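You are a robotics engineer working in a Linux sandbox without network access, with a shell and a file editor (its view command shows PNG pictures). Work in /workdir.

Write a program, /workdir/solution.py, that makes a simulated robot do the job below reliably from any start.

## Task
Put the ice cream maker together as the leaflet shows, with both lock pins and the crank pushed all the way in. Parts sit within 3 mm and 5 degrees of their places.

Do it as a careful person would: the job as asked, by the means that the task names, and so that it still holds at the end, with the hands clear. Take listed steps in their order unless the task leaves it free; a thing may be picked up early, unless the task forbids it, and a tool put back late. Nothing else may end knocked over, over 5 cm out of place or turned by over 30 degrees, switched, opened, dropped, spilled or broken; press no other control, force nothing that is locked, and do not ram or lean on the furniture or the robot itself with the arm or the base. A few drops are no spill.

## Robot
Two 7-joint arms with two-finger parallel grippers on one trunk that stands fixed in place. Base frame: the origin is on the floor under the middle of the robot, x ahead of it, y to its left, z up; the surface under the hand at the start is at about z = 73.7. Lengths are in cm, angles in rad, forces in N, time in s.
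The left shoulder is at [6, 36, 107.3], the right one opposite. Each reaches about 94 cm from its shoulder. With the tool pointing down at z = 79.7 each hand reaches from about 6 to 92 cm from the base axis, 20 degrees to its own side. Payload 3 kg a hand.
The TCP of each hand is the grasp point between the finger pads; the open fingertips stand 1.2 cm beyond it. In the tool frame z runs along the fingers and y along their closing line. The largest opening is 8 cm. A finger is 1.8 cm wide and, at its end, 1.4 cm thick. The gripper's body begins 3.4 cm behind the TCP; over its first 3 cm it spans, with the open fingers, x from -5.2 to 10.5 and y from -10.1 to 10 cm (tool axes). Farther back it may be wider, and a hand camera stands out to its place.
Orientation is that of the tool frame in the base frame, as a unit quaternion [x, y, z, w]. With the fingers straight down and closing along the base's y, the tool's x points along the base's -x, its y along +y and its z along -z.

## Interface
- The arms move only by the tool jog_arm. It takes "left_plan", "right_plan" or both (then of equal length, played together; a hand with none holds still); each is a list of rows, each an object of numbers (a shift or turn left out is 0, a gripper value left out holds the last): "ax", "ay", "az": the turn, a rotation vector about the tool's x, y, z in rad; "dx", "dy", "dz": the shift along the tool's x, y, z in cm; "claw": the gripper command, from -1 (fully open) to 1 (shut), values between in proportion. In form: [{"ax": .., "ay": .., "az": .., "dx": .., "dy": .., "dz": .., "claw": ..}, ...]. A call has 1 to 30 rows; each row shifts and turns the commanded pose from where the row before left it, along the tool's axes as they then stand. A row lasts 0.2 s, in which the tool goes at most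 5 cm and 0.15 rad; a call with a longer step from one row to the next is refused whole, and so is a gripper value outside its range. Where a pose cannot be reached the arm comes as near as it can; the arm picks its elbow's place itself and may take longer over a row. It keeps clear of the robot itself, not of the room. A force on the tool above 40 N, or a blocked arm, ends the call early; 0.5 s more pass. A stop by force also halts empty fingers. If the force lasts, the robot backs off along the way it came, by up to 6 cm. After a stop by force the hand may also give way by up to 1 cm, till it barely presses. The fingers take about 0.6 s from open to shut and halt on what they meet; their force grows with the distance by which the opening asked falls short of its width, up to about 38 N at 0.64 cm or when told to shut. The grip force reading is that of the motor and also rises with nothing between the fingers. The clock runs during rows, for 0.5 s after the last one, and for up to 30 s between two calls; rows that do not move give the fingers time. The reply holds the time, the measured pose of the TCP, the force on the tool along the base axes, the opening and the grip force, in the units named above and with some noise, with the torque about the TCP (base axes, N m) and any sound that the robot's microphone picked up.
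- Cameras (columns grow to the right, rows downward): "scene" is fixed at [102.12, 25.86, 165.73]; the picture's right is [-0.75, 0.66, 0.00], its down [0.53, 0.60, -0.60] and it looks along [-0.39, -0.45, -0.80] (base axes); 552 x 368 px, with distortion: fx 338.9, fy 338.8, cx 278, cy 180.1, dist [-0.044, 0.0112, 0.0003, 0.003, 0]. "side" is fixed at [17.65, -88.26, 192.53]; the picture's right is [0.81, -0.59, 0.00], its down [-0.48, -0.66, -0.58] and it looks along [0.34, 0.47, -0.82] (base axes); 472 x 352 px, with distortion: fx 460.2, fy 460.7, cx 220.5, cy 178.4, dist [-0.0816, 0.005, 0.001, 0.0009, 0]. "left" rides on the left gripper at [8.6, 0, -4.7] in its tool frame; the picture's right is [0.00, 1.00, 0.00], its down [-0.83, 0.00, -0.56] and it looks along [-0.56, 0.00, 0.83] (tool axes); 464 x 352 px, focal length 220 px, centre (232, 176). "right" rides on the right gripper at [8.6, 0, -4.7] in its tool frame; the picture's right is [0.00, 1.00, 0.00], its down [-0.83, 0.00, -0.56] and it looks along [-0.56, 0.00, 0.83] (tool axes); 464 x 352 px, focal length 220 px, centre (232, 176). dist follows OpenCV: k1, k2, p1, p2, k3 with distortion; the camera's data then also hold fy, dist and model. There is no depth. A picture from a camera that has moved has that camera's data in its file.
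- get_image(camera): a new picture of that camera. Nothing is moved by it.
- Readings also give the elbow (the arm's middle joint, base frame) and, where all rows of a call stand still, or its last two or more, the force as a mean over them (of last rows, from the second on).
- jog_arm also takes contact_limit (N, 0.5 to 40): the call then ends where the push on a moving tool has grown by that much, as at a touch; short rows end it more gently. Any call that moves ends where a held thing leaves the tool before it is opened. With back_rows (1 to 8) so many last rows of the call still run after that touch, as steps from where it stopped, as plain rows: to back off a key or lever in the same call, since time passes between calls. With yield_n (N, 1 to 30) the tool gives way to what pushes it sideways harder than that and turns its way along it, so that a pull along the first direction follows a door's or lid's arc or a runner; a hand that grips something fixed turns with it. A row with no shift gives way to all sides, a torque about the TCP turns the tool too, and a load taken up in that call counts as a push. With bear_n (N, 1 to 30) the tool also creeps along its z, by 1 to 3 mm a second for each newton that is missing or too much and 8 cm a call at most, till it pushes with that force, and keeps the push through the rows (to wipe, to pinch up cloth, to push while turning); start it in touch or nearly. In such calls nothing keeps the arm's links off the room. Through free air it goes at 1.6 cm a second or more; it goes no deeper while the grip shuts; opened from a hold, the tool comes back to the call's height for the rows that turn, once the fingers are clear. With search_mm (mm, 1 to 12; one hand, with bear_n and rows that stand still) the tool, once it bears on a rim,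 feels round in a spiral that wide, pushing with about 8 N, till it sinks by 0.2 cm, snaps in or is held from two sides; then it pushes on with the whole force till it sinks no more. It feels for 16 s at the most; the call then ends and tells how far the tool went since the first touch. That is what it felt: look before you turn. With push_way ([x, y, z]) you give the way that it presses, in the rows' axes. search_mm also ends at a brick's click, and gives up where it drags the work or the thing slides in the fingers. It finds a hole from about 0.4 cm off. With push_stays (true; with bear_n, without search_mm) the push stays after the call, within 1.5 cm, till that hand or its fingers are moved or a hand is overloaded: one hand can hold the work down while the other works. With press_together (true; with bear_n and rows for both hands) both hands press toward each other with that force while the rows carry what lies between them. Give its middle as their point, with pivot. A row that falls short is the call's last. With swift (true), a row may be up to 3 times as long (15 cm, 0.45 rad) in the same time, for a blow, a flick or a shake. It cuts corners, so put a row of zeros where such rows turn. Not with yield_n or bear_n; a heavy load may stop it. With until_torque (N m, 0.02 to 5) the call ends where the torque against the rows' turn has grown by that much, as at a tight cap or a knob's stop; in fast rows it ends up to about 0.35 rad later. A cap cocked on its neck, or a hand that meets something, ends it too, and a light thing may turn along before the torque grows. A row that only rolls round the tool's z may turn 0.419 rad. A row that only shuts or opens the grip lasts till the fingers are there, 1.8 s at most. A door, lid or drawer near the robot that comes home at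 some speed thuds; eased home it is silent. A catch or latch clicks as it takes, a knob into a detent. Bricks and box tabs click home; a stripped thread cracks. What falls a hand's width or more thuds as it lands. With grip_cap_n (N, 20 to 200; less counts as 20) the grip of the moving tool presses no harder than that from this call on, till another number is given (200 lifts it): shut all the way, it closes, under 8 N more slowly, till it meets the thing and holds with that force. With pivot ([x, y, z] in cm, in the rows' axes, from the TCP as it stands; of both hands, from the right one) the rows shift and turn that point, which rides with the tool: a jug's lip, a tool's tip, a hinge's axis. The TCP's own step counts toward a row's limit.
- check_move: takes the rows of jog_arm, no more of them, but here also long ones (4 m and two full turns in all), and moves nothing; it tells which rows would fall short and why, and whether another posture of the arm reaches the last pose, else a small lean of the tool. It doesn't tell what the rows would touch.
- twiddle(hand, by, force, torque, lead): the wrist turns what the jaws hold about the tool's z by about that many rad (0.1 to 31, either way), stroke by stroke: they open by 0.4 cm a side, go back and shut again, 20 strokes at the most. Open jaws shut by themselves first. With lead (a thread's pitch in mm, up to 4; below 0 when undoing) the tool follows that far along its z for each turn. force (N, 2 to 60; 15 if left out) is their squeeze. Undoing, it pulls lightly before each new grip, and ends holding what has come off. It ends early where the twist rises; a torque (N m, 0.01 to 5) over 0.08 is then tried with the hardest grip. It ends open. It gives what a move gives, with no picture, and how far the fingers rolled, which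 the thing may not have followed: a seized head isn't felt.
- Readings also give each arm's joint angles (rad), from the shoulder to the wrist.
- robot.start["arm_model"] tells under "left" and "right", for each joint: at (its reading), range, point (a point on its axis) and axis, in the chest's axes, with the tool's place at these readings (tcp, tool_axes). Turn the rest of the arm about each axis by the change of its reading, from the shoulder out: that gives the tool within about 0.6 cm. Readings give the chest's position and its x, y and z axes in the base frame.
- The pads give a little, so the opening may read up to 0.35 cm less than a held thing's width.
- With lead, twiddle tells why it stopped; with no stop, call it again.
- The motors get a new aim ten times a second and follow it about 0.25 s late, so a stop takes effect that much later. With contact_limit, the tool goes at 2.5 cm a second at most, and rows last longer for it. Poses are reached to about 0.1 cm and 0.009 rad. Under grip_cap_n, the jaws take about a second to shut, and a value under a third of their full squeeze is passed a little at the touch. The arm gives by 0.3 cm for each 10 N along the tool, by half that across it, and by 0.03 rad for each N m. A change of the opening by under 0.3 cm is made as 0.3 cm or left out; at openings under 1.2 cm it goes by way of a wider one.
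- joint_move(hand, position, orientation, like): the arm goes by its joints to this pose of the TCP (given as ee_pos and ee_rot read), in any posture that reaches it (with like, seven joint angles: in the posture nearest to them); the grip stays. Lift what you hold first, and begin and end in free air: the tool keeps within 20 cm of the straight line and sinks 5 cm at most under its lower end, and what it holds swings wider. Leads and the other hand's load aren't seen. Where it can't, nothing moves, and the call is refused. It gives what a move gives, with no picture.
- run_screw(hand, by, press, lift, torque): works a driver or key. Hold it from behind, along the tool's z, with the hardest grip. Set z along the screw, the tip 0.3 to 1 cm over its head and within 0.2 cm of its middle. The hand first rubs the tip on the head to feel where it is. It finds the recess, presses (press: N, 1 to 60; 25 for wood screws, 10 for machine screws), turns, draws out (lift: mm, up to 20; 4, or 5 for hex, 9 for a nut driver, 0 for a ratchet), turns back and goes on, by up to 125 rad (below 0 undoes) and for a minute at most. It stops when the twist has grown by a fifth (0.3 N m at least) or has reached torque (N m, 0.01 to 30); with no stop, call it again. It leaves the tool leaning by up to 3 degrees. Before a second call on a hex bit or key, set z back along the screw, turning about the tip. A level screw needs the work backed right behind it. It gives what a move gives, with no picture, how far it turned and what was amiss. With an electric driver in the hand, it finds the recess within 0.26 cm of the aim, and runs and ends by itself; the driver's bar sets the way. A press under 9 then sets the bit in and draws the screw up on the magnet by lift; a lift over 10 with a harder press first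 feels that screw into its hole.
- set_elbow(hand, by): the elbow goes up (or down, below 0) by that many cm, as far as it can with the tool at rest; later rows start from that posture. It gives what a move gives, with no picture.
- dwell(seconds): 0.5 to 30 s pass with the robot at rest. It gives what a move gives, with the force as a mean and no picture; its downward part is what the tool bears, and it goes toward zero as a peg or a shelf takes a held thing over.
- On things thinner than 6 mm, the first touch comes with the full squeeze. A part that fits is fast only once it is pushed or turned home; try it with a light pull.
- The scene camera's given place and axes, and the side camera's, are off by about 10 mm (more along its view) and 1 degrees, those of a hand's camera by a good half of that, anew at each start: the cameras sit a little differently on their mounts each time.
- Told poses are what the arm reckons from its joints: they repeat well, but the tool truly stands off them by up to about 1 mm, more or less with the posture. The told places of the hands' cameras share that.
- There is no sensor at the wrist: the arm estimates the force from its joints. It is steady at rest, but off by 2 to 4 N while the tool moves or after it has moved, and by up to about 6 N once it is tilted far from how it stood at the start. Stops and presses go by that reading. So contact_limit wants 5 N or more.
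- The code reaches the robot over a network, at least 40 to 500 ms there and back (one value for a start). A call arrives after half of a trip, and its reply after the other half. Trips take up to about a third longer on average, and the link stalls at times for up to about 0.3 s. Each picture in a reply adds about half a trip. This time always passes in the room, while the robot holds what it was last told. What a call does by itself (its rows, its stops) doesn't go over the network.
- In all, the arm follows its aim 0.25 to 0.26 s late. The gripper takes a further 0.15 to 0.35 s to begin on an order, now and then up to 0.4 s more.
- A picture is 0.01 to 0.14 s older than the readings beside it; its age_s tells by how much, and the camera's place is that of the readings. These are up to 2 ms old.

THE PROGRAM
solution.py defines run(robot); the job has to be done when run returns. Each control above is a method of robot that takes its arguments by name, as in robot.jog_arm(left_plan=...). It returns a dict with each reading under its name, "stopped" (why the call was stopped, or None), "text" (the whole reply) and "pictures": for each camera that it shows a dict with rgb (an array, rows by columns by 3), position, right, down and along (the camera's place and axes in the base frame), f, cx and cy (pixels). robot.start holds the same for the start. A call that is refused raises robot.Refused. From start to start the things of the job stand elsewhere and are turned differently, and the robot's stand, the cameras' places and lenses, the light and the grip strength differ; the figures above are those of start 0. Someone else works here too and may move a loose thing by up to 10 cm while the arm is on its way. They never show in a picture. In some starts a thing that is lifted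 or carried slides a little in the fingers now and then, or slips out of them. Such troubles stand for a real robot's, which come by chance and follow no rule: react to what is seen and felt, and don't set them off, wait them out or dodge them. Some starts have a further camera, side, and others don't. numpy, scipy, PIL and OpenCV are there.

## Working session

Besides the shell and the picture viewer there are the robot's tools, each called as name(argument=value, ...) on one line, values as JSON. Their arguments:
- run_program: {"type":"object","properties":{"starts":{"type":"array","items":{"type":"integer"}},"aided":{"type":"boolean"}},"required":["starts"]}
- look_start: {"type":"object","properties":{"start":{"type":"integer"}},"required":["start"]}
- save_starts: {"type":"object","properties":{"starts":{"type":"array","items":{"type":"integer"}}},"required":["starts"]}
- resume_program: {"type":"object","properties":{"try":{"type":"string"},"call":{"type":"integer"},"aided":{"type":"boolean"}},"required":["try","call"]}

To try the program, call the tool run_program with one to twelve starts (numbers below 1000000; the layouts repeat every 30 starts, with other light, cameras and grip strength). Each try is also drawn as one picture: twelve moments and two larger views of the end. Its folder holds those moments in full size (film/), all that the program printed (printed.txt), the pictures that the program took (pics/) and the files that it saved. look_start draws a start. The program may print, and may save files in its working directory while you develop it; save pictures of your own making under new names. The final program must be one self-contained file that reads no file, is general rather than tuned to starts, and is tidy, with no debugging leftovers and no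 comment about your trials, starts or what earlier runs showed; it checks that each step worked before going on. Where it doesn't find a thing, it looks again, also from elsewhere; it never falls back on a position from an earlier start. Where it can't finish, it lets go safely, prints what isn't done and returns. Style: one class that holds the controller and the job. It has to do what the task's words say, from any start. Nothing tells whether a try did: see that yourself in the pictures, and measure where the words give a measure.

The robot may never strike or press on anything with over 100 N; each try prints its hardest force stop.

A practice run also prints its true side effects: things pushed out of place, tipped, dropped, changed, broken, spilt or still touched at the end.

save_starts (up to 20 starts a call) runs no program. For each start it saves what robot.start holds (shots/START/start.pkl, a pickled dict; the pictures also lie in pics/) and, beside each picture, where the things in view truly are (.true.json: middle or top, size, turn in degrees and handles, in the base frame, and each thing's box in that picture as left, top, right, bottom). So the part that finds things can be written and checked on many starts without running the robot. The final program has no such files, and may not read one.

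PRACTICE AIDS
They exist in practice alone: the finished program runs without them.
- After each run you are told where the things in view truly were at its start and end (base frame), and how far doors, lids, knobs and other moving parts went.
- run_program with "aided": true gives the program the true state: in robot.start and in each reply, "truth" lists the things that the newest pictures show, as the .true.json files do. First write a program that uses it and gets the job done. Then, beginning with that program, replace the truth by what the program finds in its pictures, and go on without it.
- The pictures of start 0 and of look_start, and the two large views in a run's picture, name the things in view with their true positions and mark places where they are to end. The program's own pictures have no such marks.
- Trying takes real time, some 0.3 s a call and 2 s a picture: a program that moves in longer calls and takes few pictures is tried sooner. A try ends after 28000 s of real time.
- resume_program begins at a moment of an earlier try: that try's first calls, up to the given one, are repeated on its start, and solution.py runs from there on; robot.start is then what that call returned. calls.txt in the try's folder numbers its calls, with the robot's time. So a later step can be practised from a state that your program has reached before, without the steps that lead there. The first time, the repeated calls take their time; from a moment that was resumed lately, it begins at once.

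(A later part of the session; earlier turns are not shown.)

View /workdir/tmp/m0.png

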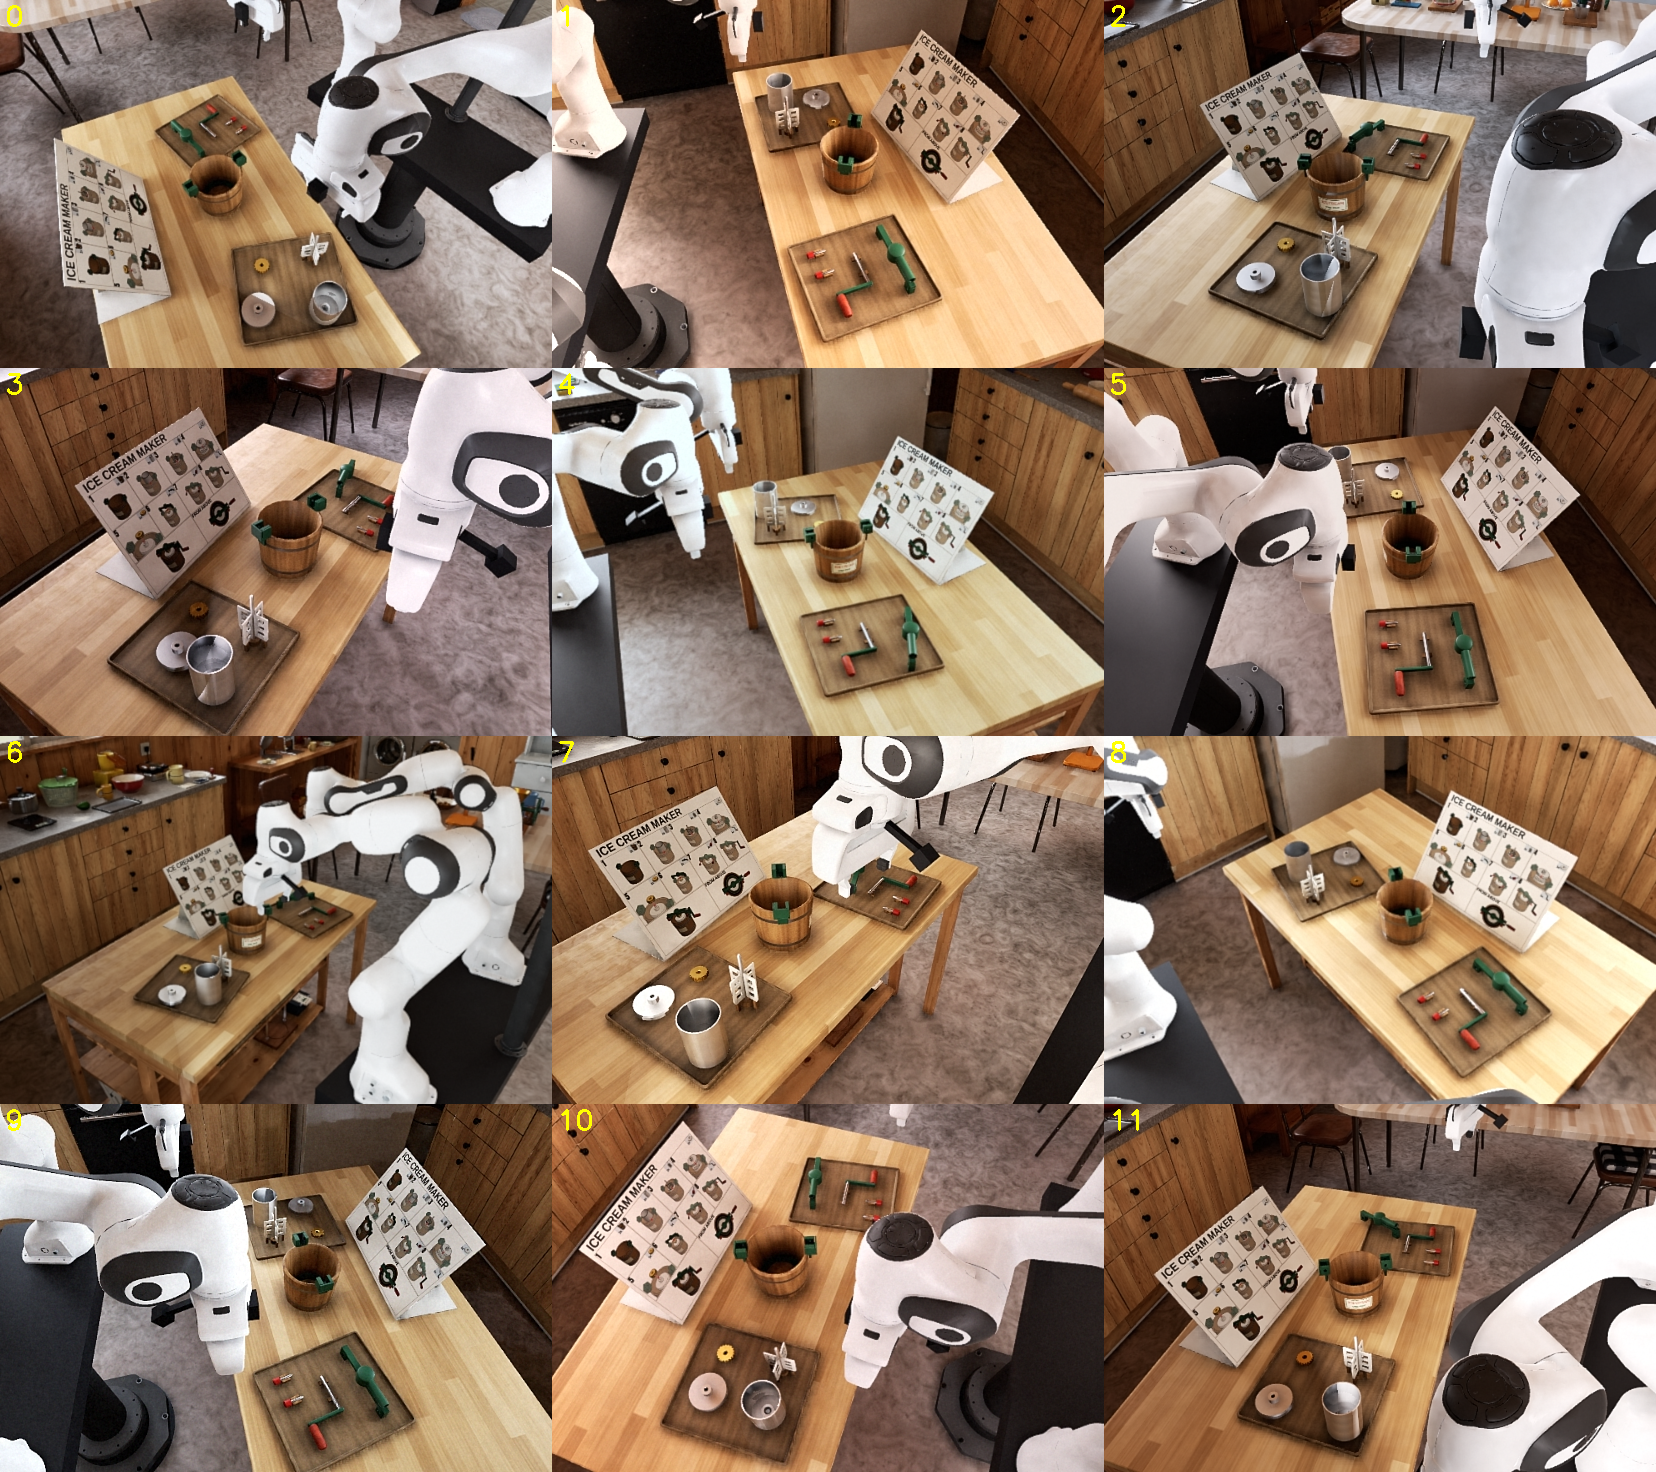

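View /workdir/tmp/m1.png

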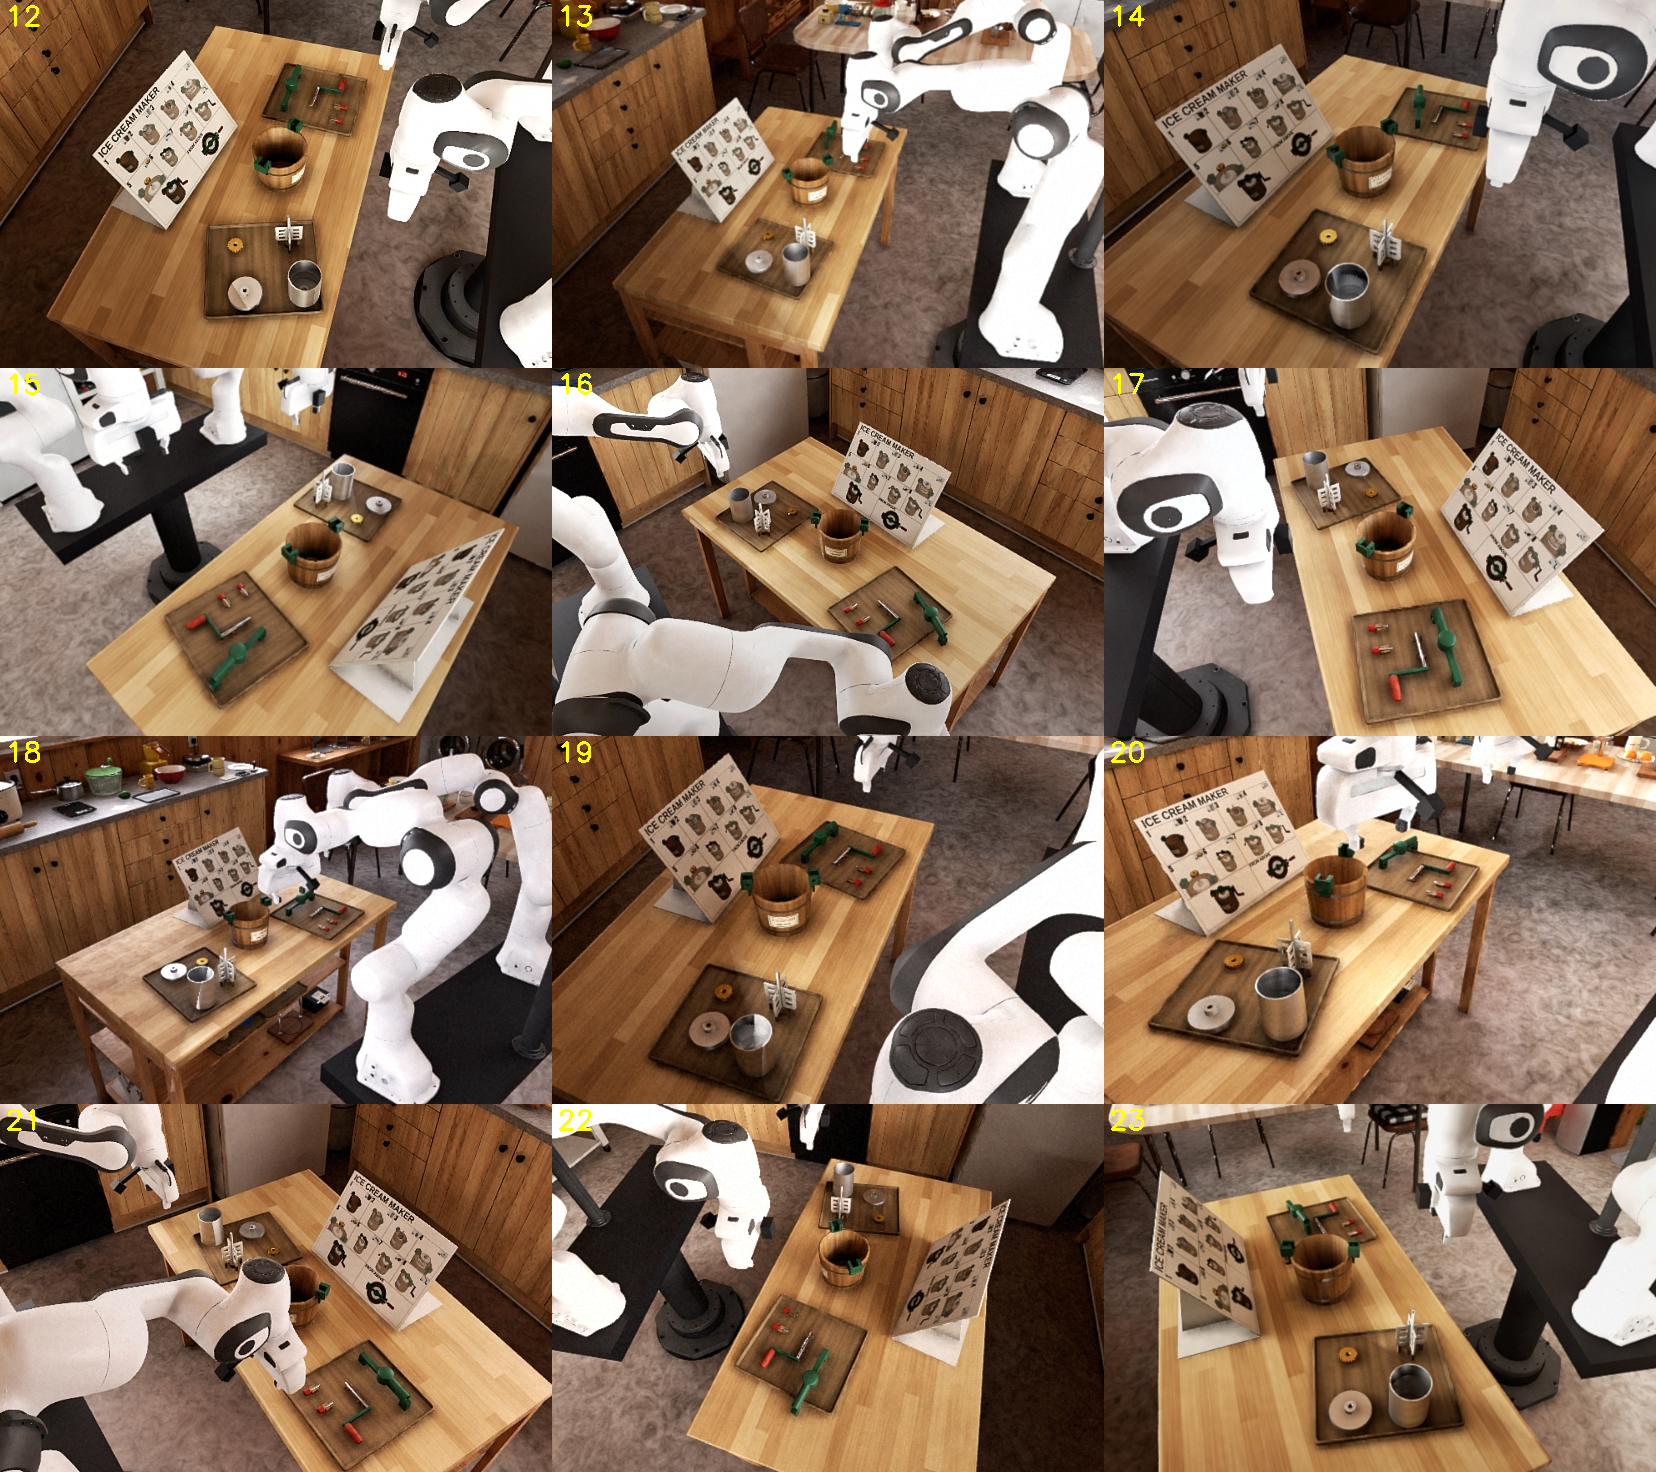

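```bash
cd /workdir; cat > dev/cam.py <<'E'
import json,cv2,numpy as np
def load(path):
    c=json.load(open(path.replace('.png','.json')))
    for k in ('position','right','down','along'): c[k]=np.array(c[k],float)
    c['rgb']=cv2.imread(path)[:,:,::-1].copy()
    return c
def K(c): return np.array([[c['f'],0,c['cx']],[0,c.get('fy',c['f']),c['cy']],[0,0,1.]])
def ray(c,uv):
    p=cv2.undistortPoints(np.array(uv,float).reshape(-1,1,2),K(c),np.array(c.get('dist',[0]*5),float)).reshape(-1,2)
    d=p[:,:1]*c['right']+p[:,1:]*c['down']+c['along']
    return d/np.linalg.norm(d,axis=1,keepdims=True)
def proj(c,P):
    P=np.array(P,float).reshape(-1,3)-c['position']
    Q=np.stack([P@c['right'],P@c['down'],P@c['along']],1)
    return cv2.projectPoints(Q,np.zeros(3),np.zeros(3),K(c),np.array(c.get('dist',[0]*5),float))[0].reshape(-1,2)
def tri(obs):
    A=np.zeros((3,3));b=np.zeros(3)
    for c,uv in obs:
        d=ray(c,uv)[0];M=np.eye(3)-np.outer(d,d);A+=M;b+=M@c['position']
    return np.linalg.solve(A,b)
def onz(c,uv,z):
    d=ray(c,uv); return c['position']+d*((z-c['position'][2])/d[:,2:])
E
python3 -c "
import sys; sys.path.insert(0,'dev')
from cam import *
a=load('shots/0/pics/000_scene.png');b=load('shots/0/pics/000_side.png')
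for n,p,q in [('topleft',(64,287),(351,33)),('topright',(54,141),(449,128)),('botleft',(171,294),(297,110)),('botright',(143,178),(372,203))]:
    print(n,tri([(a,p),(b,q)]))
import pickle
for s in range(30):
    d=pickle.load(open(f'shots/{s}/start.pkl','rb'))
    print(s,d['left_ee_pos'],d['left_ee_rot'],d['right_ee_pos'],d['right_ee_rot'],d['chest position'],list(d['pictures']),d['pictures']['left']['f'],d['pictures']['right']['f'],d['pictures']['left']['rgb'].shape, 'dist' in d['pictures']['left'])
"
```

```text
topleft [118.72193365 -16.80805215 103.87593808]
topright [108.37853169 -59.04970023 103.99512109]
botleft [104.12859114 -14.33820207  76.63269264]
botright [ 93.3998092  -55.31099337  78.00850008]
0 [67.18, 3.89, 105.71] [0.0, 1.0, 0.0, 0.0] [46.35, -45.29, 113.28] [0.001, 1.0, 0.001, -0.001] [-0.01, -0.01, 107.3] ['scene', 'right', 'left', 'side'] 220.4 220.4 (352, 464, 3) False
1 [55.11, 28.68, 110.5] [0.0, 1.0, 0.0, 0.0] [40.94, -59.3, 103.57] [0.0, 1.0, 0.0, 0.0] [0.0, -0.02, 107.3] ['scene', 'right', 'left', 'side'] 220.4 220.4 (352, 464, 3) False
2 [42.34, 56.98, 111.93] [0.001, 1.0, 0.0, 0.0] [40.8, -34.04, 113.89] [0.0, 1.0, 0.0, 0.0] [-0.02, -0.01, 107.3] ['scene', 'right', 'left', 'side'] 220.4 220.4 (352, 464, 3) False
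3 [49.69, 18.8, 107.56] [0.0, 1.0, 0.0, 0.0] [50.98, -31.92, 104.45] [0.0, 1.0, -0.001, 0.001] [-0.01, -0.02, 107.3] ['scene', 'right', 'left', 'side'] 220.4 220.4 (352, 464, 3) False
4 [55.66, 31.71, 107.19] [0.0, 1.0, 0.0, 0.001] [40.6, -6.23, 110.66] [0.001, 1.0, 0.0, 0.0] [0.01, 0.03, 107.29] ['scene', 'right', 'left', 'side'] 220.4 220.4 (352, 464, 3) False
5 [43.04, 47.47, 110.58] [0.0, 1.0, 0.0, 0.001] [53.28, 3.05, 104.26] [-0.001, 1.0, 0.0, 0.0] [-0.0, -0.02, 107.29] ['scene', 'right', 'left', 'side'] 220.4 220.4 (352, 464, 3) False
6 [45.79, 32.97, 111.08] [-0.001, 1.0, 0.0, 0.0] [64.58, -10.74, 109.31] [0.0, 1.0, 0.0, 0.0] [-0.01, 0.0, 107.29] ['scene', 'right', 'left', 'side'] 220.4 220.4 (352, 464, 3) False
7 [47.81, 24.86, 110.53] [-0.001, 1.0, 0.0, 0.0] [60.93, -14.11, 111.14] [0.0, 1.0, 0.0, 0.0] [-0.0, -0.0, 107.29] ['scene', 'right', 'left', 'side'] 220.4 220.4 (352, 464, 3) False
8 [28.61, 71.38, 102.6] [-0.001, 1.0, 0.0, 0.0] [42.91, -56.07, 104.69] [0.0, 1.0, 0.0, 0.0] [0.01, 0.01, 107.29] ['scene', 'right', 'left', 'side'] 220.4 220.4 (352, 464, 3) False
9 [45.98, 24.01, 108.02] [0.001, 1.0, 0.0, 0.0] [55.28, -25.25, 105.7] [0.0, 1.0, 0.0, 0.0] [0.01, 0.02, 107.28] ['scene', 'right', 'left', 'side'] 220.4 220.4 (352, 464, 3) False
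10 [48.66, 34.29, 104.58] [0.0, 1.0, 0.0, 0.0] [59.19, -16.04, 111.81] [0.0, 1.0, 0.0, 0.0] [0.0, -0.01, 107.3] ['scene', 'right', 'left', 'side'] 220.4 220.4 (352, 464, 3) False
11 [29.82, 70.53, 102.86] [0.0, 1.0, 0.0, -0.001] [63.54, -17.45, 111.71] [0.0, 1.0, -0.001, 0.0] [0.01, -0.02, 107.3] ['scene', 'right', 'left', 'side'] 220.4 220.4 (352, 464, 3) False
12 [45.16, 30.75, 110.76] [0.0, 1.0, 0.0, 0.0] [55.83, -15.21, 105.15] [0.0, 1.0, 0.0, 0.0] [-0.0, 0.0, 107.29] ['scene', 'right', 'left', 'side'] 220.4 220.4 (352, 464, 3) False
13 [55.54, 18.41, 113.14] [0.0, 1.0, 0.0, 0.001] [61.37, -24.36, 108.28] [-0.001, 1.0, 0.0, 0.0] [-0.0, 0.0, 107.29] ['scene', 'right', 'left', 'side'] 220.4 220.4 (352, 464, 3) False
14 [50.86, 20.04, 105.62] [0.001, 1.0, 0.0, 0.0] [52.42, -21.3, 109.91] [0.0, 1.0, 0.0, 0.0] [0.0, -0.0, 107.29] ['scene', 'right', 'left', 'side'] 220.4 220.4 (352, 464, 3) False
15 [56.35, 25.41, 104.6] [0.001, 1.0, 0.0, 0.0] [51.32, -25.45, 112.15] [0.001, 1.0, 0.0, 0.0] [-0.02, -0.01, 107.28] ['scene', 'right', 'left', 'side'] 220.4 220.4 (352, 464, 3) False
16 [45.0, 39.06, 111.91] [0.0, 1.0, 0.0, 0.0] [42.19, -57.31, 104.95] [0.001, 1.0, 0.0, 0.0] [-0.0, 0.0, 107.3] ['scene', 'right', 'left', 'side'] 220.4 220.4 (352, 464, 3) False
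17 [54.9, 32.22, 113.79] [0.0, 1.0, 0.0, 0.0] [56.25, -15.9, 107.55] [-0.001, 1.0, 0.0, 0.0] [0.01, 0.02, 107.3] ['scene', 'right', 'left', 'side'] 220.4 220.4 (352, 464, 3) False
18 [45.01, 36.15, 110.2] [0.0, 1.0, 0.0, -0.001] [65.58, -3.08, 106.29] [-0.001, 1.0, 0.0, 0.0] [-0.0, -0.01, 107.31] ['scene', 'right', 'left', 'side'] 220.4 220.4 (352, 464, 3) False
19 [30.6, 70.03, 104.02] [0.0, 1.0, 0.0, 0.0] [64.54, -13.69, 105.27] [0.0, 1.0, 0.0, 0.0] [-0.02, 0.02, 107.29] ['scene', 'right', 'left', 'side'] 220.4 220.4 (352, 464, 3) False
20 [53.16, 30.56, 110.79] [0.0, 1.0, 0.0, 0.0] [62.89, -16.01, 108.28] [0.0, 1.0, 0.0, 0.0] [-0.0, 0.01, 107.31] ['scene', 'right', 'left', 'side'] 220.4 220.4 (352, 464, 3) False
21 [54.98, 25.29, 110.99] [0.0, 1.0, 0.0, 0.0] [49.58, -29.43, 103.35] [0.0, 1.0, 0.0, 0.0] [0.0, -0.01, 107.29] ['scene', 'right', 'left', 'side'] 220.4 220.4 (352, 464, 3) False
22 [63.48, 20.76, 102.14] [-0.003, 1.0, -0.003, 0.001] [58.37, -27.42, 102.98] [0.0, 1.0, 0.0, 0.001] [-0.0, 0.0, 107.31] ['scene', 'right', 'left', 'side'] 220.4 220.4 (352, 464, 3) False
23 [51.19, 32.08, 105.27] [0.0, 1.0, 0.0, 0.001] [66.23, -11.57, 109.83] [0.0, 1.0, 0.0, 0.0] [-0.01, 0.02, 107.31] ['scene', 'right', 'left', 'side'] 220.4 220.4 (352, 464, 3) False
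24 [49.27, 22.89, 108.39] [0.0, 1.0, 0.0, 0.0] [51.89, -20.53, 112.27] [0.0, 1.0, 0.0, -0.001] [0.01, 0.01, 107.3] ['scene', 'right', 'left', 'side'] 220.4 220.4 (352, 464, 3) False
25 [61.33, 10.55, 106.51] [0.0, 1.0, 0.0, -0.001] [43.87, -28.4, 109.69] [-0.001, 1.0, 0.0, 0.0] [0.01, 0.02, 107.29] ['scene', 'right', 'left', 'side'] 220.4 220.4 (352, 464, 3) False
26 [53.56, 12.68, 107.95] [-0.001, 1.0, 0.0, 0.0] [46.64, -32.16, 112.68] [0.0, 1.0, 0.0, 0.0] [-0.0, 0.01, 107.3] ['scene', 'right', 'left', 'side'] 220.4 220.4 (352, 464, 3) False
27 [62.9, 20.74, 105.69] [0.0, 1.0, 0.0, 0.0] [46.53, -28.09, 113.25] [0.0, 1.0, 0.0, 0.0] [-0.0, -0.01, 107.29] ['scene', 'right', 'left', 'side'] 220.4 220.4 (352, 464, 3) False
28 [62.25, 26.16, 103.49] [0.0, 1.0, 0.0, -0.001] [52.31, -20.04, 105.45] [0.0, 1.0, 0.0, 0.0] [-0.02, -0.0, 107.29] ['scene', 'right', 'left', 'side'] 220.4 220.4 (352, 464, 3) False
29 [59.28, 25.67, 111.03] [-0.001, 1.0, 0.0, -0.001] [56.19, -22.22, 111.61] [0.0, 1.0, 0.0, 0.001] [0.0, 0.0, 107.3] ['scene', 'right', 'left', 'side'] 220.4 220.4 (352, 464, 3) False
```

look_start(start=14)

```text
clock: 0.0
left_ee_pos: [50.86, 20.04, 105.62]
left_ee_rot: [0.001, 1.0, 0.0, 0.0]
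left_wrist_force: [0.0, 0.0, 0.0]
left_ft_torque: [0.0, 0.0, 0.0]
left_grip_width: 8.0
left_grip_force: 0.0
left_joint angles: [0.241, -0.195, 0.096, 2.33, 0.023, 1.007, 0.323]
left_elbow: [7.7, 34.79, 139.9]
right_ee_pos: [52.42, -21.3, 109.91]
right_ee_rot: [0.0, 1.0, 0.0, 0.0]
right_wrist_force: [0.0, 0.0, 0.0]
right_ft_torque: [0.0, 0.0, 0.0]
right_grip_width: 8.0
right_grip_force: 0.0
right_joint angles: [0.188, -0.202, 0.113, 2.224, 0.026, 1.121, 0.288]
right_elbow: [7.41, -34.81, 139.9]
chest position: [0.0, -0.0, 107.29]
chest axes: [[1.0, -0.0003, 0.0], [0.0003, 1.0, 0.0], [0.0, 0.0, 1.0]]
pictures: runs/003_start14/pics/000_scene.png, runs/003_start14/pics/000_right.png, runs/003_start14/pics/000_left.png, runs/003_start14/pics/000_side.png
```

```bash
cd /workdir; cat > dev/mont.py <<'E'
import sys,cv2,numpy as np,os
# usage: mont.py out cols scale files...
out,cols,sc=sys.argv[1],int(sys.argv[2]),float(sys.argv[3])
ims=[]
for f in sys.argv[4:]:
    crop=None
    if ':' in f: f,crop=f.split(':'); crop=list(map(int,crop.split(',')))
    i=cv2.imread(f)
    if crop: i=i[crop[1]:crop[3],crop[0]:crop[2]]
    i=cv2.resize(i,None,fx=sc,fy=sc,interpolation=cv2.INTER_CUBIC if sc>1 else cv2.INTER_AREA)
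    cv2.putText(i,os.path.basename(f)[:-4],(3,14),0,0.45,(0,255,255),1)
    ims.append(i)
H=max(i.shape[0] for i in ims);W=max(i.shape[1] for i in ims)
ims=[cv2.copyMakeBorder(i,0,H-i.shape[0],0,W-i.shape[1],0) for i in ims]
while len(ims)%cols: ims.append(ims[0]*0)
cv2.imwrite(out,np.vstack([np.hstack(ims[r*cols:r*cols+cols]) for r in range(len(ims)//cols)]))
E
python3 dev/mont.py tmp/a.png 2 1.4 runs/003_start14/pics/*.png
cat > solution.py <<'E'
import numpy as np
from scipy.spatial.transform import Rotation as Rot
CAMP=np.array([8.6,0,-4.7])
CAMR=np.array([[0,1,0],[-0.827,0,-0.562],[-0.562,0,0.827]]).T
def unit(v):
    v=np.array(v,float); return v/np.linalg.norm(v)
class C:
    def __init__(s,robot):
        s.r=robot; s.o=robot.start
    def pose(s,h):
        return np.array(s.o[h+'_ee_pos']),Rot.from_quat(s.o[h+'_ee_rot']).as_matrix()
    def move(s,h,p,R=None,claw=None,step=4.0,**kw):
        p0,R0=s.pose(h); p=np.array(p,float)
        if R is None: R=R0
        rv=Rot.from_matrix(R0.T@R).as_rotvec()
        n=int(max(1,np.ceil(np.linalg.norm(p-p0)/step),np.ceil(np.linalg.norm(rv)/0.13)))
        rows=[];Rc=R0
        for i in range(n):
            d=Rc.T@(p-p0)/n
            rows.append(dict(dx=d[0],dy=d[1],dz=d[2],ax=rv[0]/n,ay=rv[1]/n,az=rv[2]/n))
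            if claw is not None: rows[-1]['claw']=claw
            Rc=Rc@Rot.from_rotvec(rv/n).as_matrix()
        rows=[{k:float(v) for k,v in r.items()} for r in rows]
        for i in range(0,n,30):
            s.o=s.r.jog_arm(**{h+'_plan':rows[i:i+30]},**kw)
        p1,R1=s.pose(h)
        print('move',h,p.round(2),'err',(p1-p).round(2),Rot.from_matrix(R.T@R1).as_rotvec().round(3),s.o['stopped'],list(s.o['pictures']))
    def look(s,h,c,t,down=(0,0,-1)):
        a=unit(np.array(t,float)-c); r=unit(np.cross(down,a)); d=np.cross(a,r)
        R=np.stack([r,d,a],1)@CAMR.T
        R=Rot.from_matrix(R).as_matrix()
        s.move(h,np.array(c)-R@CAMP,R)
def run(robot):
    c=C(robot)
    print([m for m in dir(robot) if not m.startswith('__')])
    TL,TR,BL,BR=map(np.array,([118.7,-16.8,103.9],[108.4,-59,104],[104.1,-14.3,76.6],[93.4,-55.3,77]))
    n=unit(np.cross(TR-TL,TL-BL)); 
    if n[0]>0:n=-n
    for (u,v,d) in [(0.5,0.5,32),(0.25,0.3,20),(0.75,0.3,20),(0.75,0.6,20),(0.25,0.6,20)]:
        t=TL+(TR-TL)*u+(BL-TL)*v
        nn=unit(n+[0,0,0.35])
        c.look('right',t+nn*d,t,down=(0,0,1))
        print(c.o['text'])
        o=robot.get_image(camera='right')
    print({k:(v if k!='pictures' else list(v)) for k,v in o.items()})
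E
```

```text
(no output)
```

View /workdir/tmp/a.png

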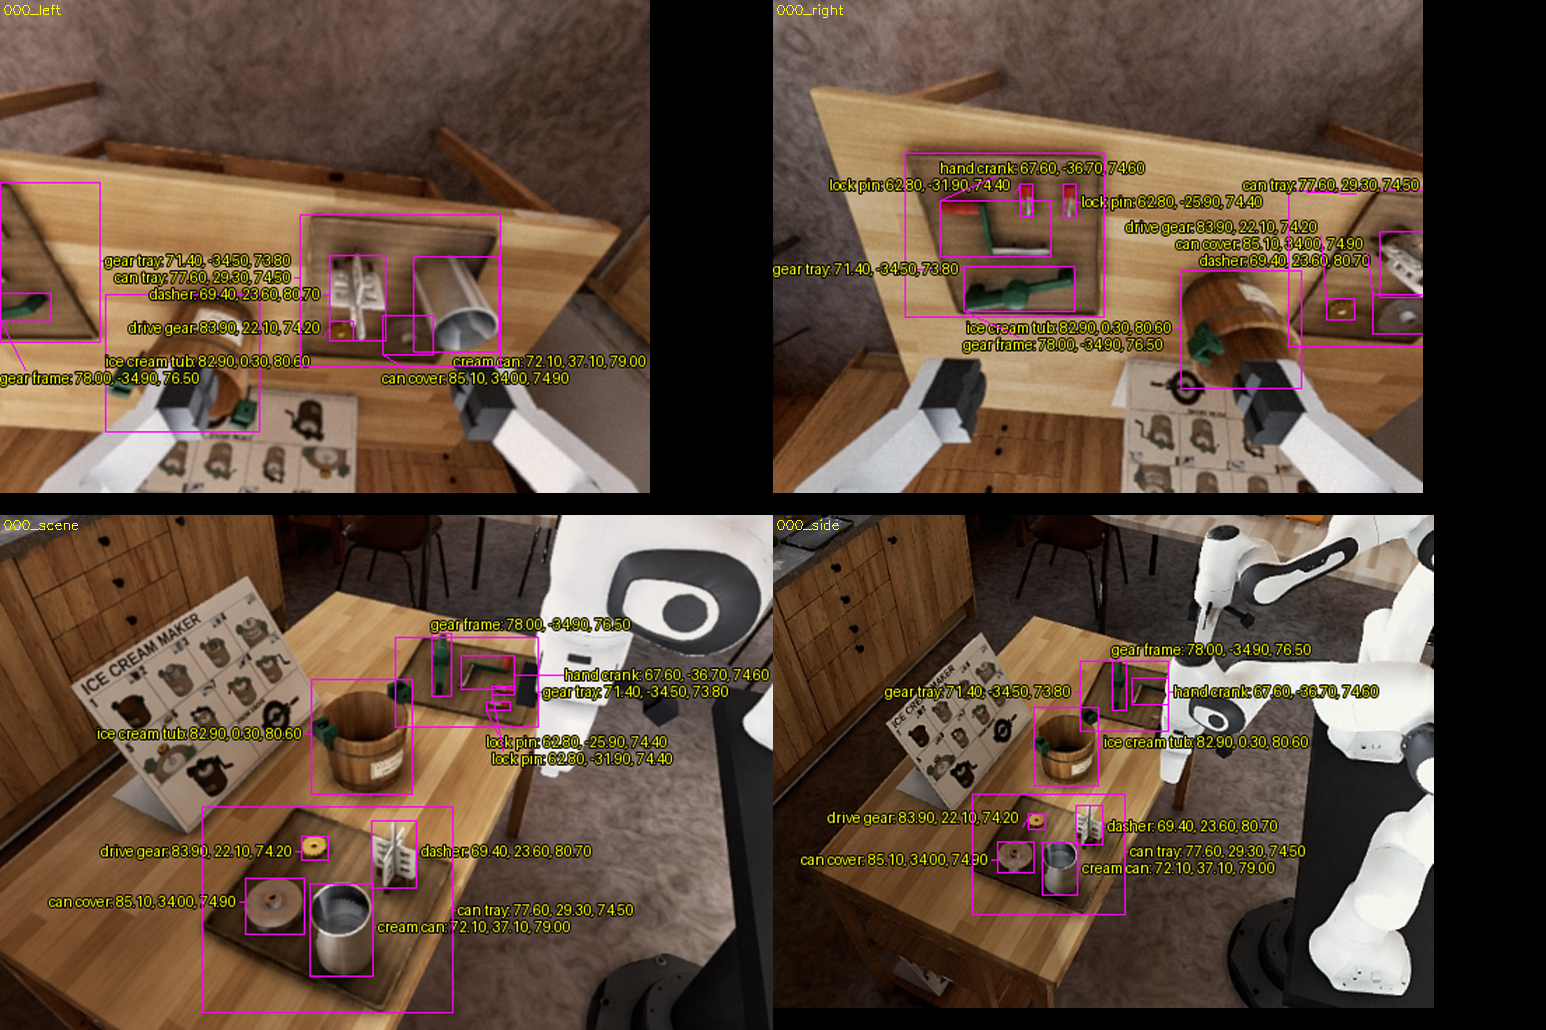

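run_program(starts=[0], aided=true)

```text
start 0: the program ran to its end; ended at 12 s after 10 calls; force stops 0; side effects: none; picture: runs/004_start0/film.png
truly, at the start (base frame, cm): ice cream tub middle [75.4, -29.1, 81.3], turned -2.0 degrees; cream can middle [75.6, 16.8, 79.7], turned 10.0 degrees; dasher middle [67.9, 4.5, 81.4], turned -121.0 degrees; can cover middle [88.8, 5.6, 75.5], turned 10.0 degrees; drive gear middle [80.3, -3.0, 74.9], turned -121.0 degrees; gear frame middle [70.5, -55.3, 77.2], turned -88.0 degrees; lock pin middle [53.1, -47.4, 75.1], turned -88.0 degrees; lock pin middle [53.3, -53.4, 75.1], turned -88.0 degrees; hand crank middle [58.3, -58.0, 75.3], turned -88.0 degrees; can tray middle [77.7, 6.2, 75.1], turned -121.0 degrees; gear tray middle [62.1, -55.6, 74.4], turned -88.0 degrees
truly, at the end (base frame, cm): ice cream tub middle [75.4, -29.1, 81.3], turned -2.0 degrees; cream can middle [75.6, 16.8, 79.7], turned 10.0 degrees; dasher middle [67.9, 4.5, 81.4], turned -121.0 degrees; can cover middle [88.8, 5.6, 75.5], turned 10.0 degrees; drive gear middle [80.3, -3.0, 74.9], turned -121.0 degrees; gear frame middle [70.5, -55.3, 77.2], turned -88.0 degrees; lock pin middle [53.1, -47.4, 75.1], turned -88.0 degrees; lock pin middle [53.3, -53.4, 75.1], turned -88.0 degrees; hand crank middle [58.3, -58.0, 75.3], turned -88.0 degrees; ice cream maker leaflet middle [106.4, -35.6, 86.9], turned -108.0 degrees; can tray middle [77.7, 6.2, 75.1], turned -121.0 degrees
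-14.92 -10.23  10.76] [-0.001  0.024 -0.031] None []
clock: 11.1
left_ee_pos: [67.18, 3.9, 105.71]
left_ee_rot: [0.0, 1.0, 0.0, 0.0]
left_wrist_force: [-1.4, 0.3, -1.6]
left_ft_torque: [0.17, -0.23, 0.01]
left_grip_width: 8.0
left_grip_force: 0.0
left_joint angles: [0.497, 0.459, -0.019, 1.466, 0.009, 1.216, 0.478]
left_elbow: [24.89, 25.89, 132.0]
right_ee_pos: [87.43, -34.85, 109.29]
right_ee_rot: [0.104, 0.99, -0.013, 0.097]
right_wrist_force: [0.6, 0.2, 1.3]
right_ft_torque: [-0.07, 0.14, 0.29]
right_grip_width: 8.0
right_grip_force: 0.1
right_joint angles: [0.009, 1.023, 0.059, 0.471, -0.103, 1.461, 0.246]
right_elbow: [37.31, -35.2, 116.71]
right hand out of reach, approached as far as the arm can: row 1 (row 1: the arm is stretched; short by 3.3 cm and 0.0 rad)
right joints allow a turn about the tool's z of: [1.92, -3.84]
chest position: [-0.01, -0.01, 107.3]
chest axes: [[1.0, 0.0, 0.0], [0.0, 1.0, 0.0], [0.0, 0.0, 1.0]]
{'stopped': None, 'text': 'taken', 'taken': '', 'truth': [{'name': 'ice cream tub', 'centre': [75.4, -29.1, 81.3], 'size': [19.6, 15.2, 15.2], 'yaw': -2.0, 'tilt': 0, 'foot_top_z': [73.7, 88.9]}, {'name': 'cream can', 'centre': [75.6, 16.8, 79.7], 'size': [8.0, 8.0, 10.8], 'yaw': 10.0, 'tilt': 0, 'foot_top_z': [74.3, 85.1]}, {'name': 'dasher', 'centre': [67.9, 4.5, 81.4], 'size': [7.0, 7.0, 14.2], 'yaw': -121.0, 'tilt': 0, 'foot_top_z': [74.3, 88.5]}, {'name': 'can cover', 'centre': [88.8, 5.6, 75.5], 'size': [8.9, 8.9, 2.5], 'yaw': 10.0, 'tilt': 0, 'foot_top_z': [74.3, 76.8]}, {'name': 'drive gear', 'centre': [80.3, -3.0, 74.9], 'size': [4.2, 4.0, 1.2], 'yaw': -121.0, 'tilt': 0, 'foot_top_z': [74.3, 75.5]}, {'name': 'gear frame', 'centre': [70.5, -55.3, 77.2], 'size': [18.6, 4.2, 5.8], 'yaw': -88.0, 'tilt': 0, 'foot_top_z': [74.3, 80.1]}, {'name':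 'lock pin', 'centre': [53.1, -47.4, 75.1], 'size': [1.6, 4.8, 1.6], 'yaw': -88.0, 'tilt': 0, 'foot_top_z': [74.3, 75.9]}, {'name': 'lock pin', 'centre': [53.3, -53.4, 75.1], 'size': [1.6, 4.8, 1.6], 'yaw': -88.0, 'tilt': 0, 'foot_top_z': [74.3, 75.9]}, {'name': 'hand crank', 'centre': [58.3, -58.0, 75.3], 'size': [15.0, 9.3, 2.0], 'yaw': -88.0, 'tilt': 0, 'foot_top_z': [74.3, 76.3]}, {'name': 'ice cream maker leaflet', 'centre': [106.4, -35.6, 86.9], 'size': [42.0, 19.3, 26.5], 'yaw': -108.0, 'tilt': 0, 'foot_top_z': [73.7, 100.2]}, {'name': 'can tray', 'centre': [77.7, 6.2, 75.1], 'size': [26.5, 30.0, 2.8], 'yaw': -121.0, 'tilt': 0, 'foot_top_z': [73.7, 76.5]}], 'pictures': ['right']}
```

```bash
cd /workdir; ls runs/004_start0 runs/004_start0/pics; grep move runs/004_start0/printed.txt; cat runs/004_start0/calls.txt | cut -c1-200; python3 -c "
import cv2,glob
for f in sorted(glob.glob('runs/004_start0/pics/*right.png')):
    cv2.imwrite('tmp/L'+f.split('/')[-1],cv2.imread(f)[::-1,::-1])
"; ls tmp; python3 dev/mont.py tmp/a.png 2 1.8 $(ls tmp/L*right.png | tail -4)
```

```text
runs/004_start0:
calls.txt
film
film.png
pics
printed.txt
solution.py

runs/004_start0/pics:
000_left.json
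000_left.png
000_right.json
000_right.png
000_scene.json
000_scene.png
000_side.json
000_side.png
002_right.json
002_right.png
005_right.json
005_right.png
007_right.json
007_right.png
009_right.json
009_right.png
012_right.json
012_right.png
move right [ 92.74 -33.34 109.5 ] err [-5.53 -1.38  0.38] [-0.001  0.028 -0.033] None []
move right [106.73 -25.37 106.72] err [-19.53  -9.27   3.15] [-0.001  0.026 -0.033] None []
move right [101.58 -46.47 106.77] err [-14.33  11.78   3.05] [-0.001  0.024 -0.031] None []
move right [ 97.2  -45.72  98.58] err [-9.84 10.81 10.93] [-0.001  0.024 -0.031] None []
move right [102.35 -24.62  98.53] err [-14.92 -10.23  10.76] [-0.001  0.024 -0.031] None []
1 3.4 s jog_arm
2 3.9 s get_image
3 5.3 s jog_arm
4 5.8 s get_image
5 7.3 s jog_arm
6 7.8 s get_image
7 9.3 s jog_arm
8 9.8 s get_image
9 11.1 s jog_arm
10 11.6 s get_image
L000_right.png
L002_right.png
L005_right.png
L007_right.png
L009_right.png
L012_right.png
a.png
m0.png
m1.png
m2.png
```

View /workdir/tmp/a.png

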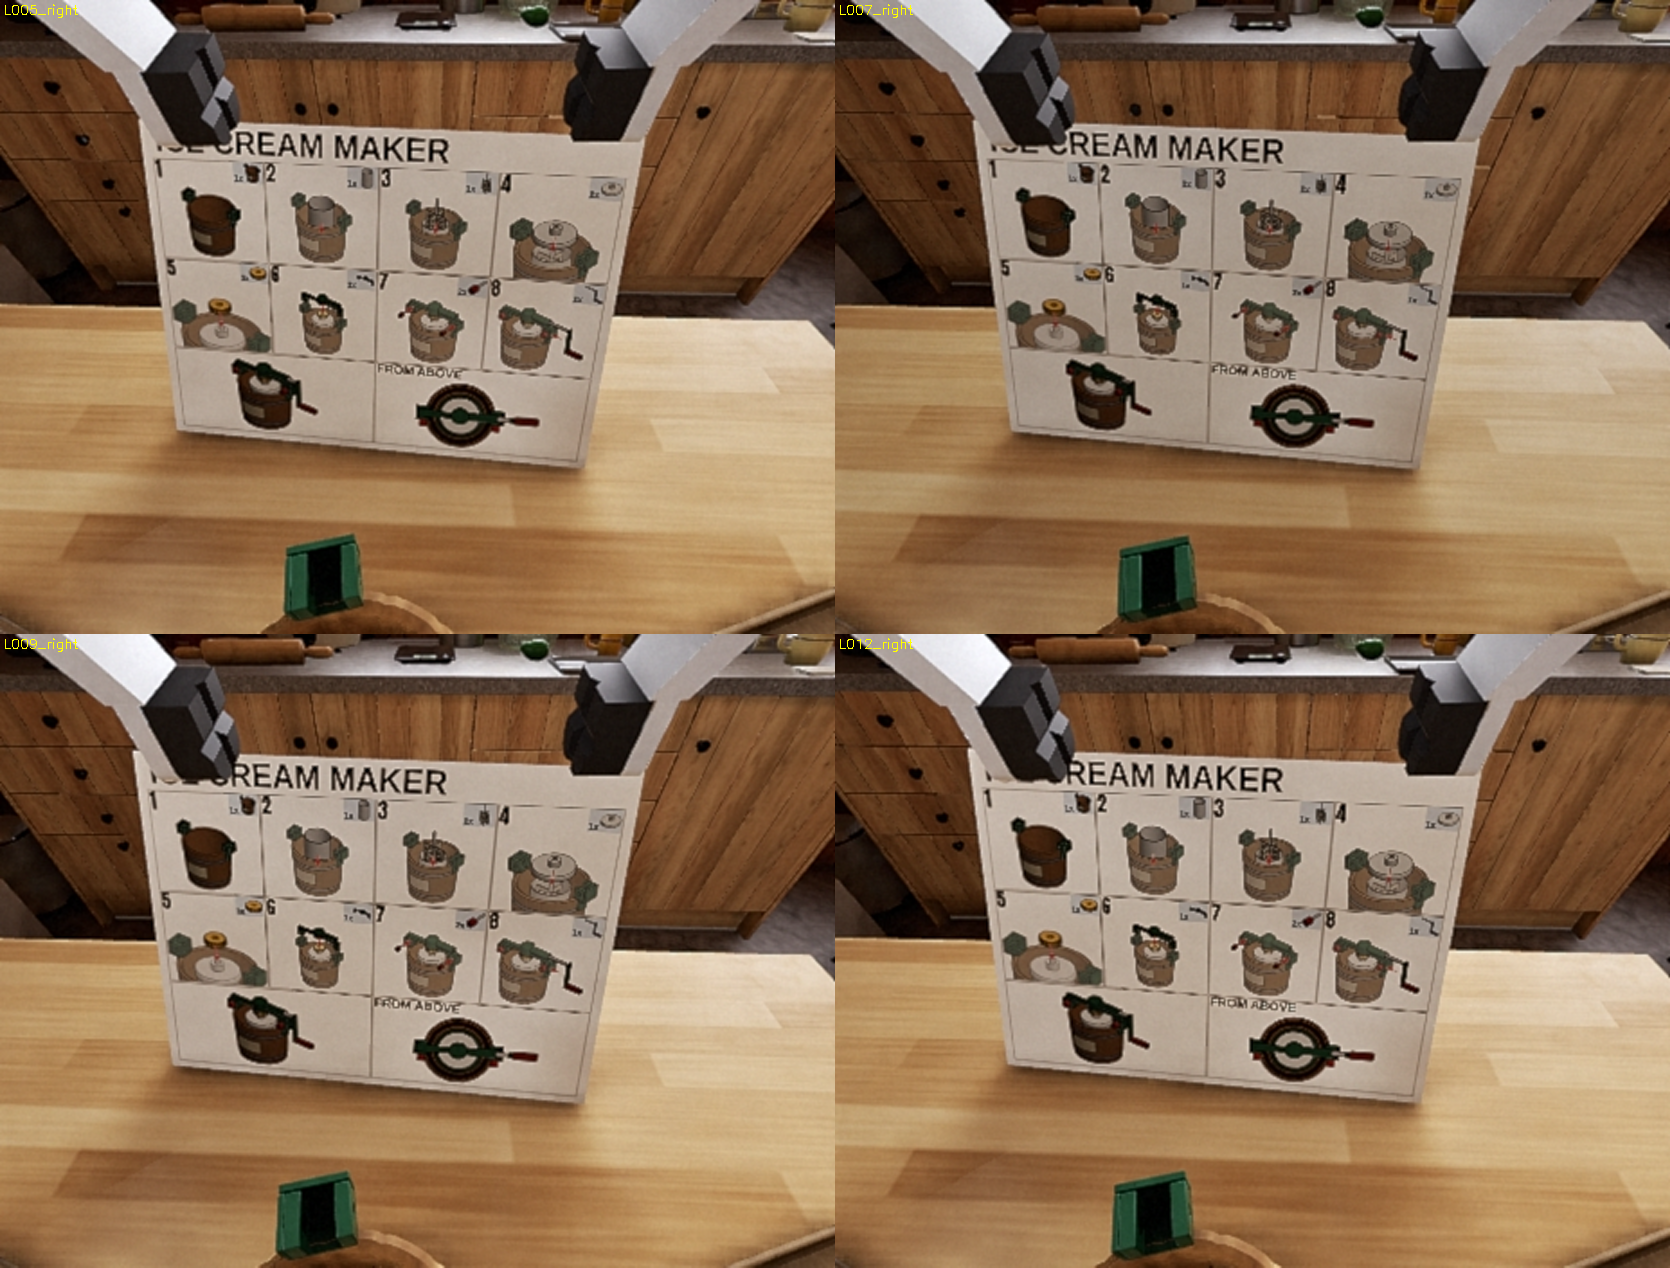

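```bash
cd /workdir; python3 -c "
import sys; sys.path.insert(0,'dev')
from cam import *
a=load('runs/004_start0/pics/012_right.png')
f=lambda x,y:(463-(x-835)/1.8,351-(y-634)/1.8)
uv=[f(1007,1065),f(1420,1104),f(1479,762),f(968,748)]
print(onz(a,uv[:2],73.7))
best=None
for H in np.arange(26,36,0.5):
    obj=np.array([[0,0,0],[42,0,0],[42,H,0],[0,H,0]],float)
    ok,r,t=cv2.solvePnP(obj,np.array(uv),K(a),None,flags=cv2.SOLVEPNP_IPPE)
    e=np.abs(cv2.projectPoints(obj,r,t,K(a),None)[0].reshape(-1,2)-uv).max()
    P=(cv2.Rodrigues(r)[0]@obj.T+t).T@np.stack([a['right'],a['down'],a['along']])+a['position']
    if best is None or e<best[0]: best=(e,H,P)
print(best)
"
cat > dev/base0.py <<'E'
import numpy as np
from scipy.spatial.transform import Rotation as Rot
CAMP=np.array([8.6,0,-4.7])
CAMR=np.array([[0,1,0],[-0.827,0,-0.562],[-0.562,0,0.827]]).T
def unit(v):
    v=np.array(v,float); return v/np.linalg.norm(v)
def rot(v): return Rot.from_rotvec(v).as_matrix()
DOWN=np.diag([-1.,1,-1])
class C:
    def __init__(s,robot):
        s.r=robot; s.o=robot.start
    def pose(s,h):
        return np.array(s.o[h+'_ee_pos']),Rot.from_quat(s.o[h+'_ee_rot']).as_matrix()
    def move(s,h,p,R=None,claw=None,step=4.0,**kw):
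        p0,R0=s.pose(h); p=np.array(p,float)
        if R is None: R=R0
        rv=Rot.from_matrix(R0.T@R).as_rotvec()
        n=int(max(1,np.ceil(np.linalg.norm(p-p0)/step),np.ceil(np.linalg.norm(rv)/0.13)))
        rows=[];Rc=R0
        for i in range(n):
            d=Rc.T@(p-p0)/n
            rows.append(dict(dx=d[0],dy=d[1],dz=d[2],ax=rv[0]/n,ay=rv[1]/n,az=rv[2]/n))
            if claw is not None: rows[-1]['claw']=claw
            Rc=Rc@Rot.from_rotvec(rv/n).as_matrix()
        rows=[{k:float(v) for k,v in r.items()} for r in rows]
        for i in range(0,n,30):
            s.o=s.r.jog_arm(**{h+'_plan':rows[i:i+30]},**kw)
            if s.o['stopped']: break
        p1,R1=s.pose(h)
        print('move',h,p.round(2),'err',(p1-p).round(2),Rot.from_matrix(R.T@R1).as_rotvec().round(3),s.o['stopped'],s.o[h+'_wrist_force'],s.o[h+'_grip_width'],s.o[h+'_joint angles'])
    def jmove(s,h,p,R,**kw):
        try:
            s.o=s.r.joint_move(hand=h,position=[float(x) for x in p],orientation=[float(x) for x in Rot.from_matrix(R).as_quat()],**kw)
        except s.r.Refused as e:
            print('REFUSED',e); return False
        p1,R1=s.pose(h)
        print('jmove',h,np.round(p,2),'err',(p1-p).round(2),Rot.from_matrix(R.T@R1).as_rotvec().round(3),s.o['stopped'],s.o[h+'_joint angles'])
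        return True
    def lookpose(s,c,t,down=(0,0,-1)):
        a=unit(np.array(t,float)-c); r=unit(np.cross(down,a)); d=np.cross(a,r)
        R=np.stack([r,d,a],1)@CAMR.T
        R=Rot.from_matrix(R).as_matrix()
        return np.array(c)-R@CAMP,R
    def look(s,h,c,t,down=(0,0,-1)):
        s.move(h,*s.lookpose(c,t,down))
        return s.r.get_image(camera=h)
    def roll(s,h,a):
        n=int(np.ceil(abs(a)/0.4))
        s.o=s.r.jog_arm(**{h+'_plan':[{'az':a/n}]*n})
E
cat dev/base0.py > solution.py; cat >> solution.py <<'E'
def run(robot):
    c=C(robot)
    y=np.radians(-108); ex=np.array([np.cos(y),np.sin(y),0]); ey=np.array([-np.sin(y),np.cos(y),0])
    B=np.array([106.4,-35.6,73.7])-ey*9.6
    up=np.array([0,0,26.5])+ey*14
    n=unit(np.cross(ex,up))
    if n[0]>0:n=-n
    c.roll('right',-np.pi)
    c.move('right',[70,-36,110],rot([0,-1.2,0])@DOWN@rot([0,0,np.pi]))
    for (u,v,d) in [(0,0.5,24),(-10,0.7,17),(10,0.7,15),(10,0.42,15),(10,0.2,15),(-10,0.2,16),(-10,0.42,16)]:
        t=B+ex*u+up*v
        c.look('right',t+n*d,t,down=(0,0,-1)) if v>0.3 else c.look('right',t+unit(n+[0,0,0.9])*(d+2),t,down=(0,0,-1))
E
```

```text
[[104.5821892  -12.1695441   73.7       ]
 [ 91.65277357 -53.0872357   73.7       ]]
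(np.float64(0.9840882839677079), np.float64(30.5), array([[104.15395636, -12.57860468,  74.11317551],
       [ 91.55239156, -52.64094272,  74.36890972],
       [105.77453644, -56.94441273, 101.00657642],
       [118.37610124, -16.88207469, 100.75084221]]))
```

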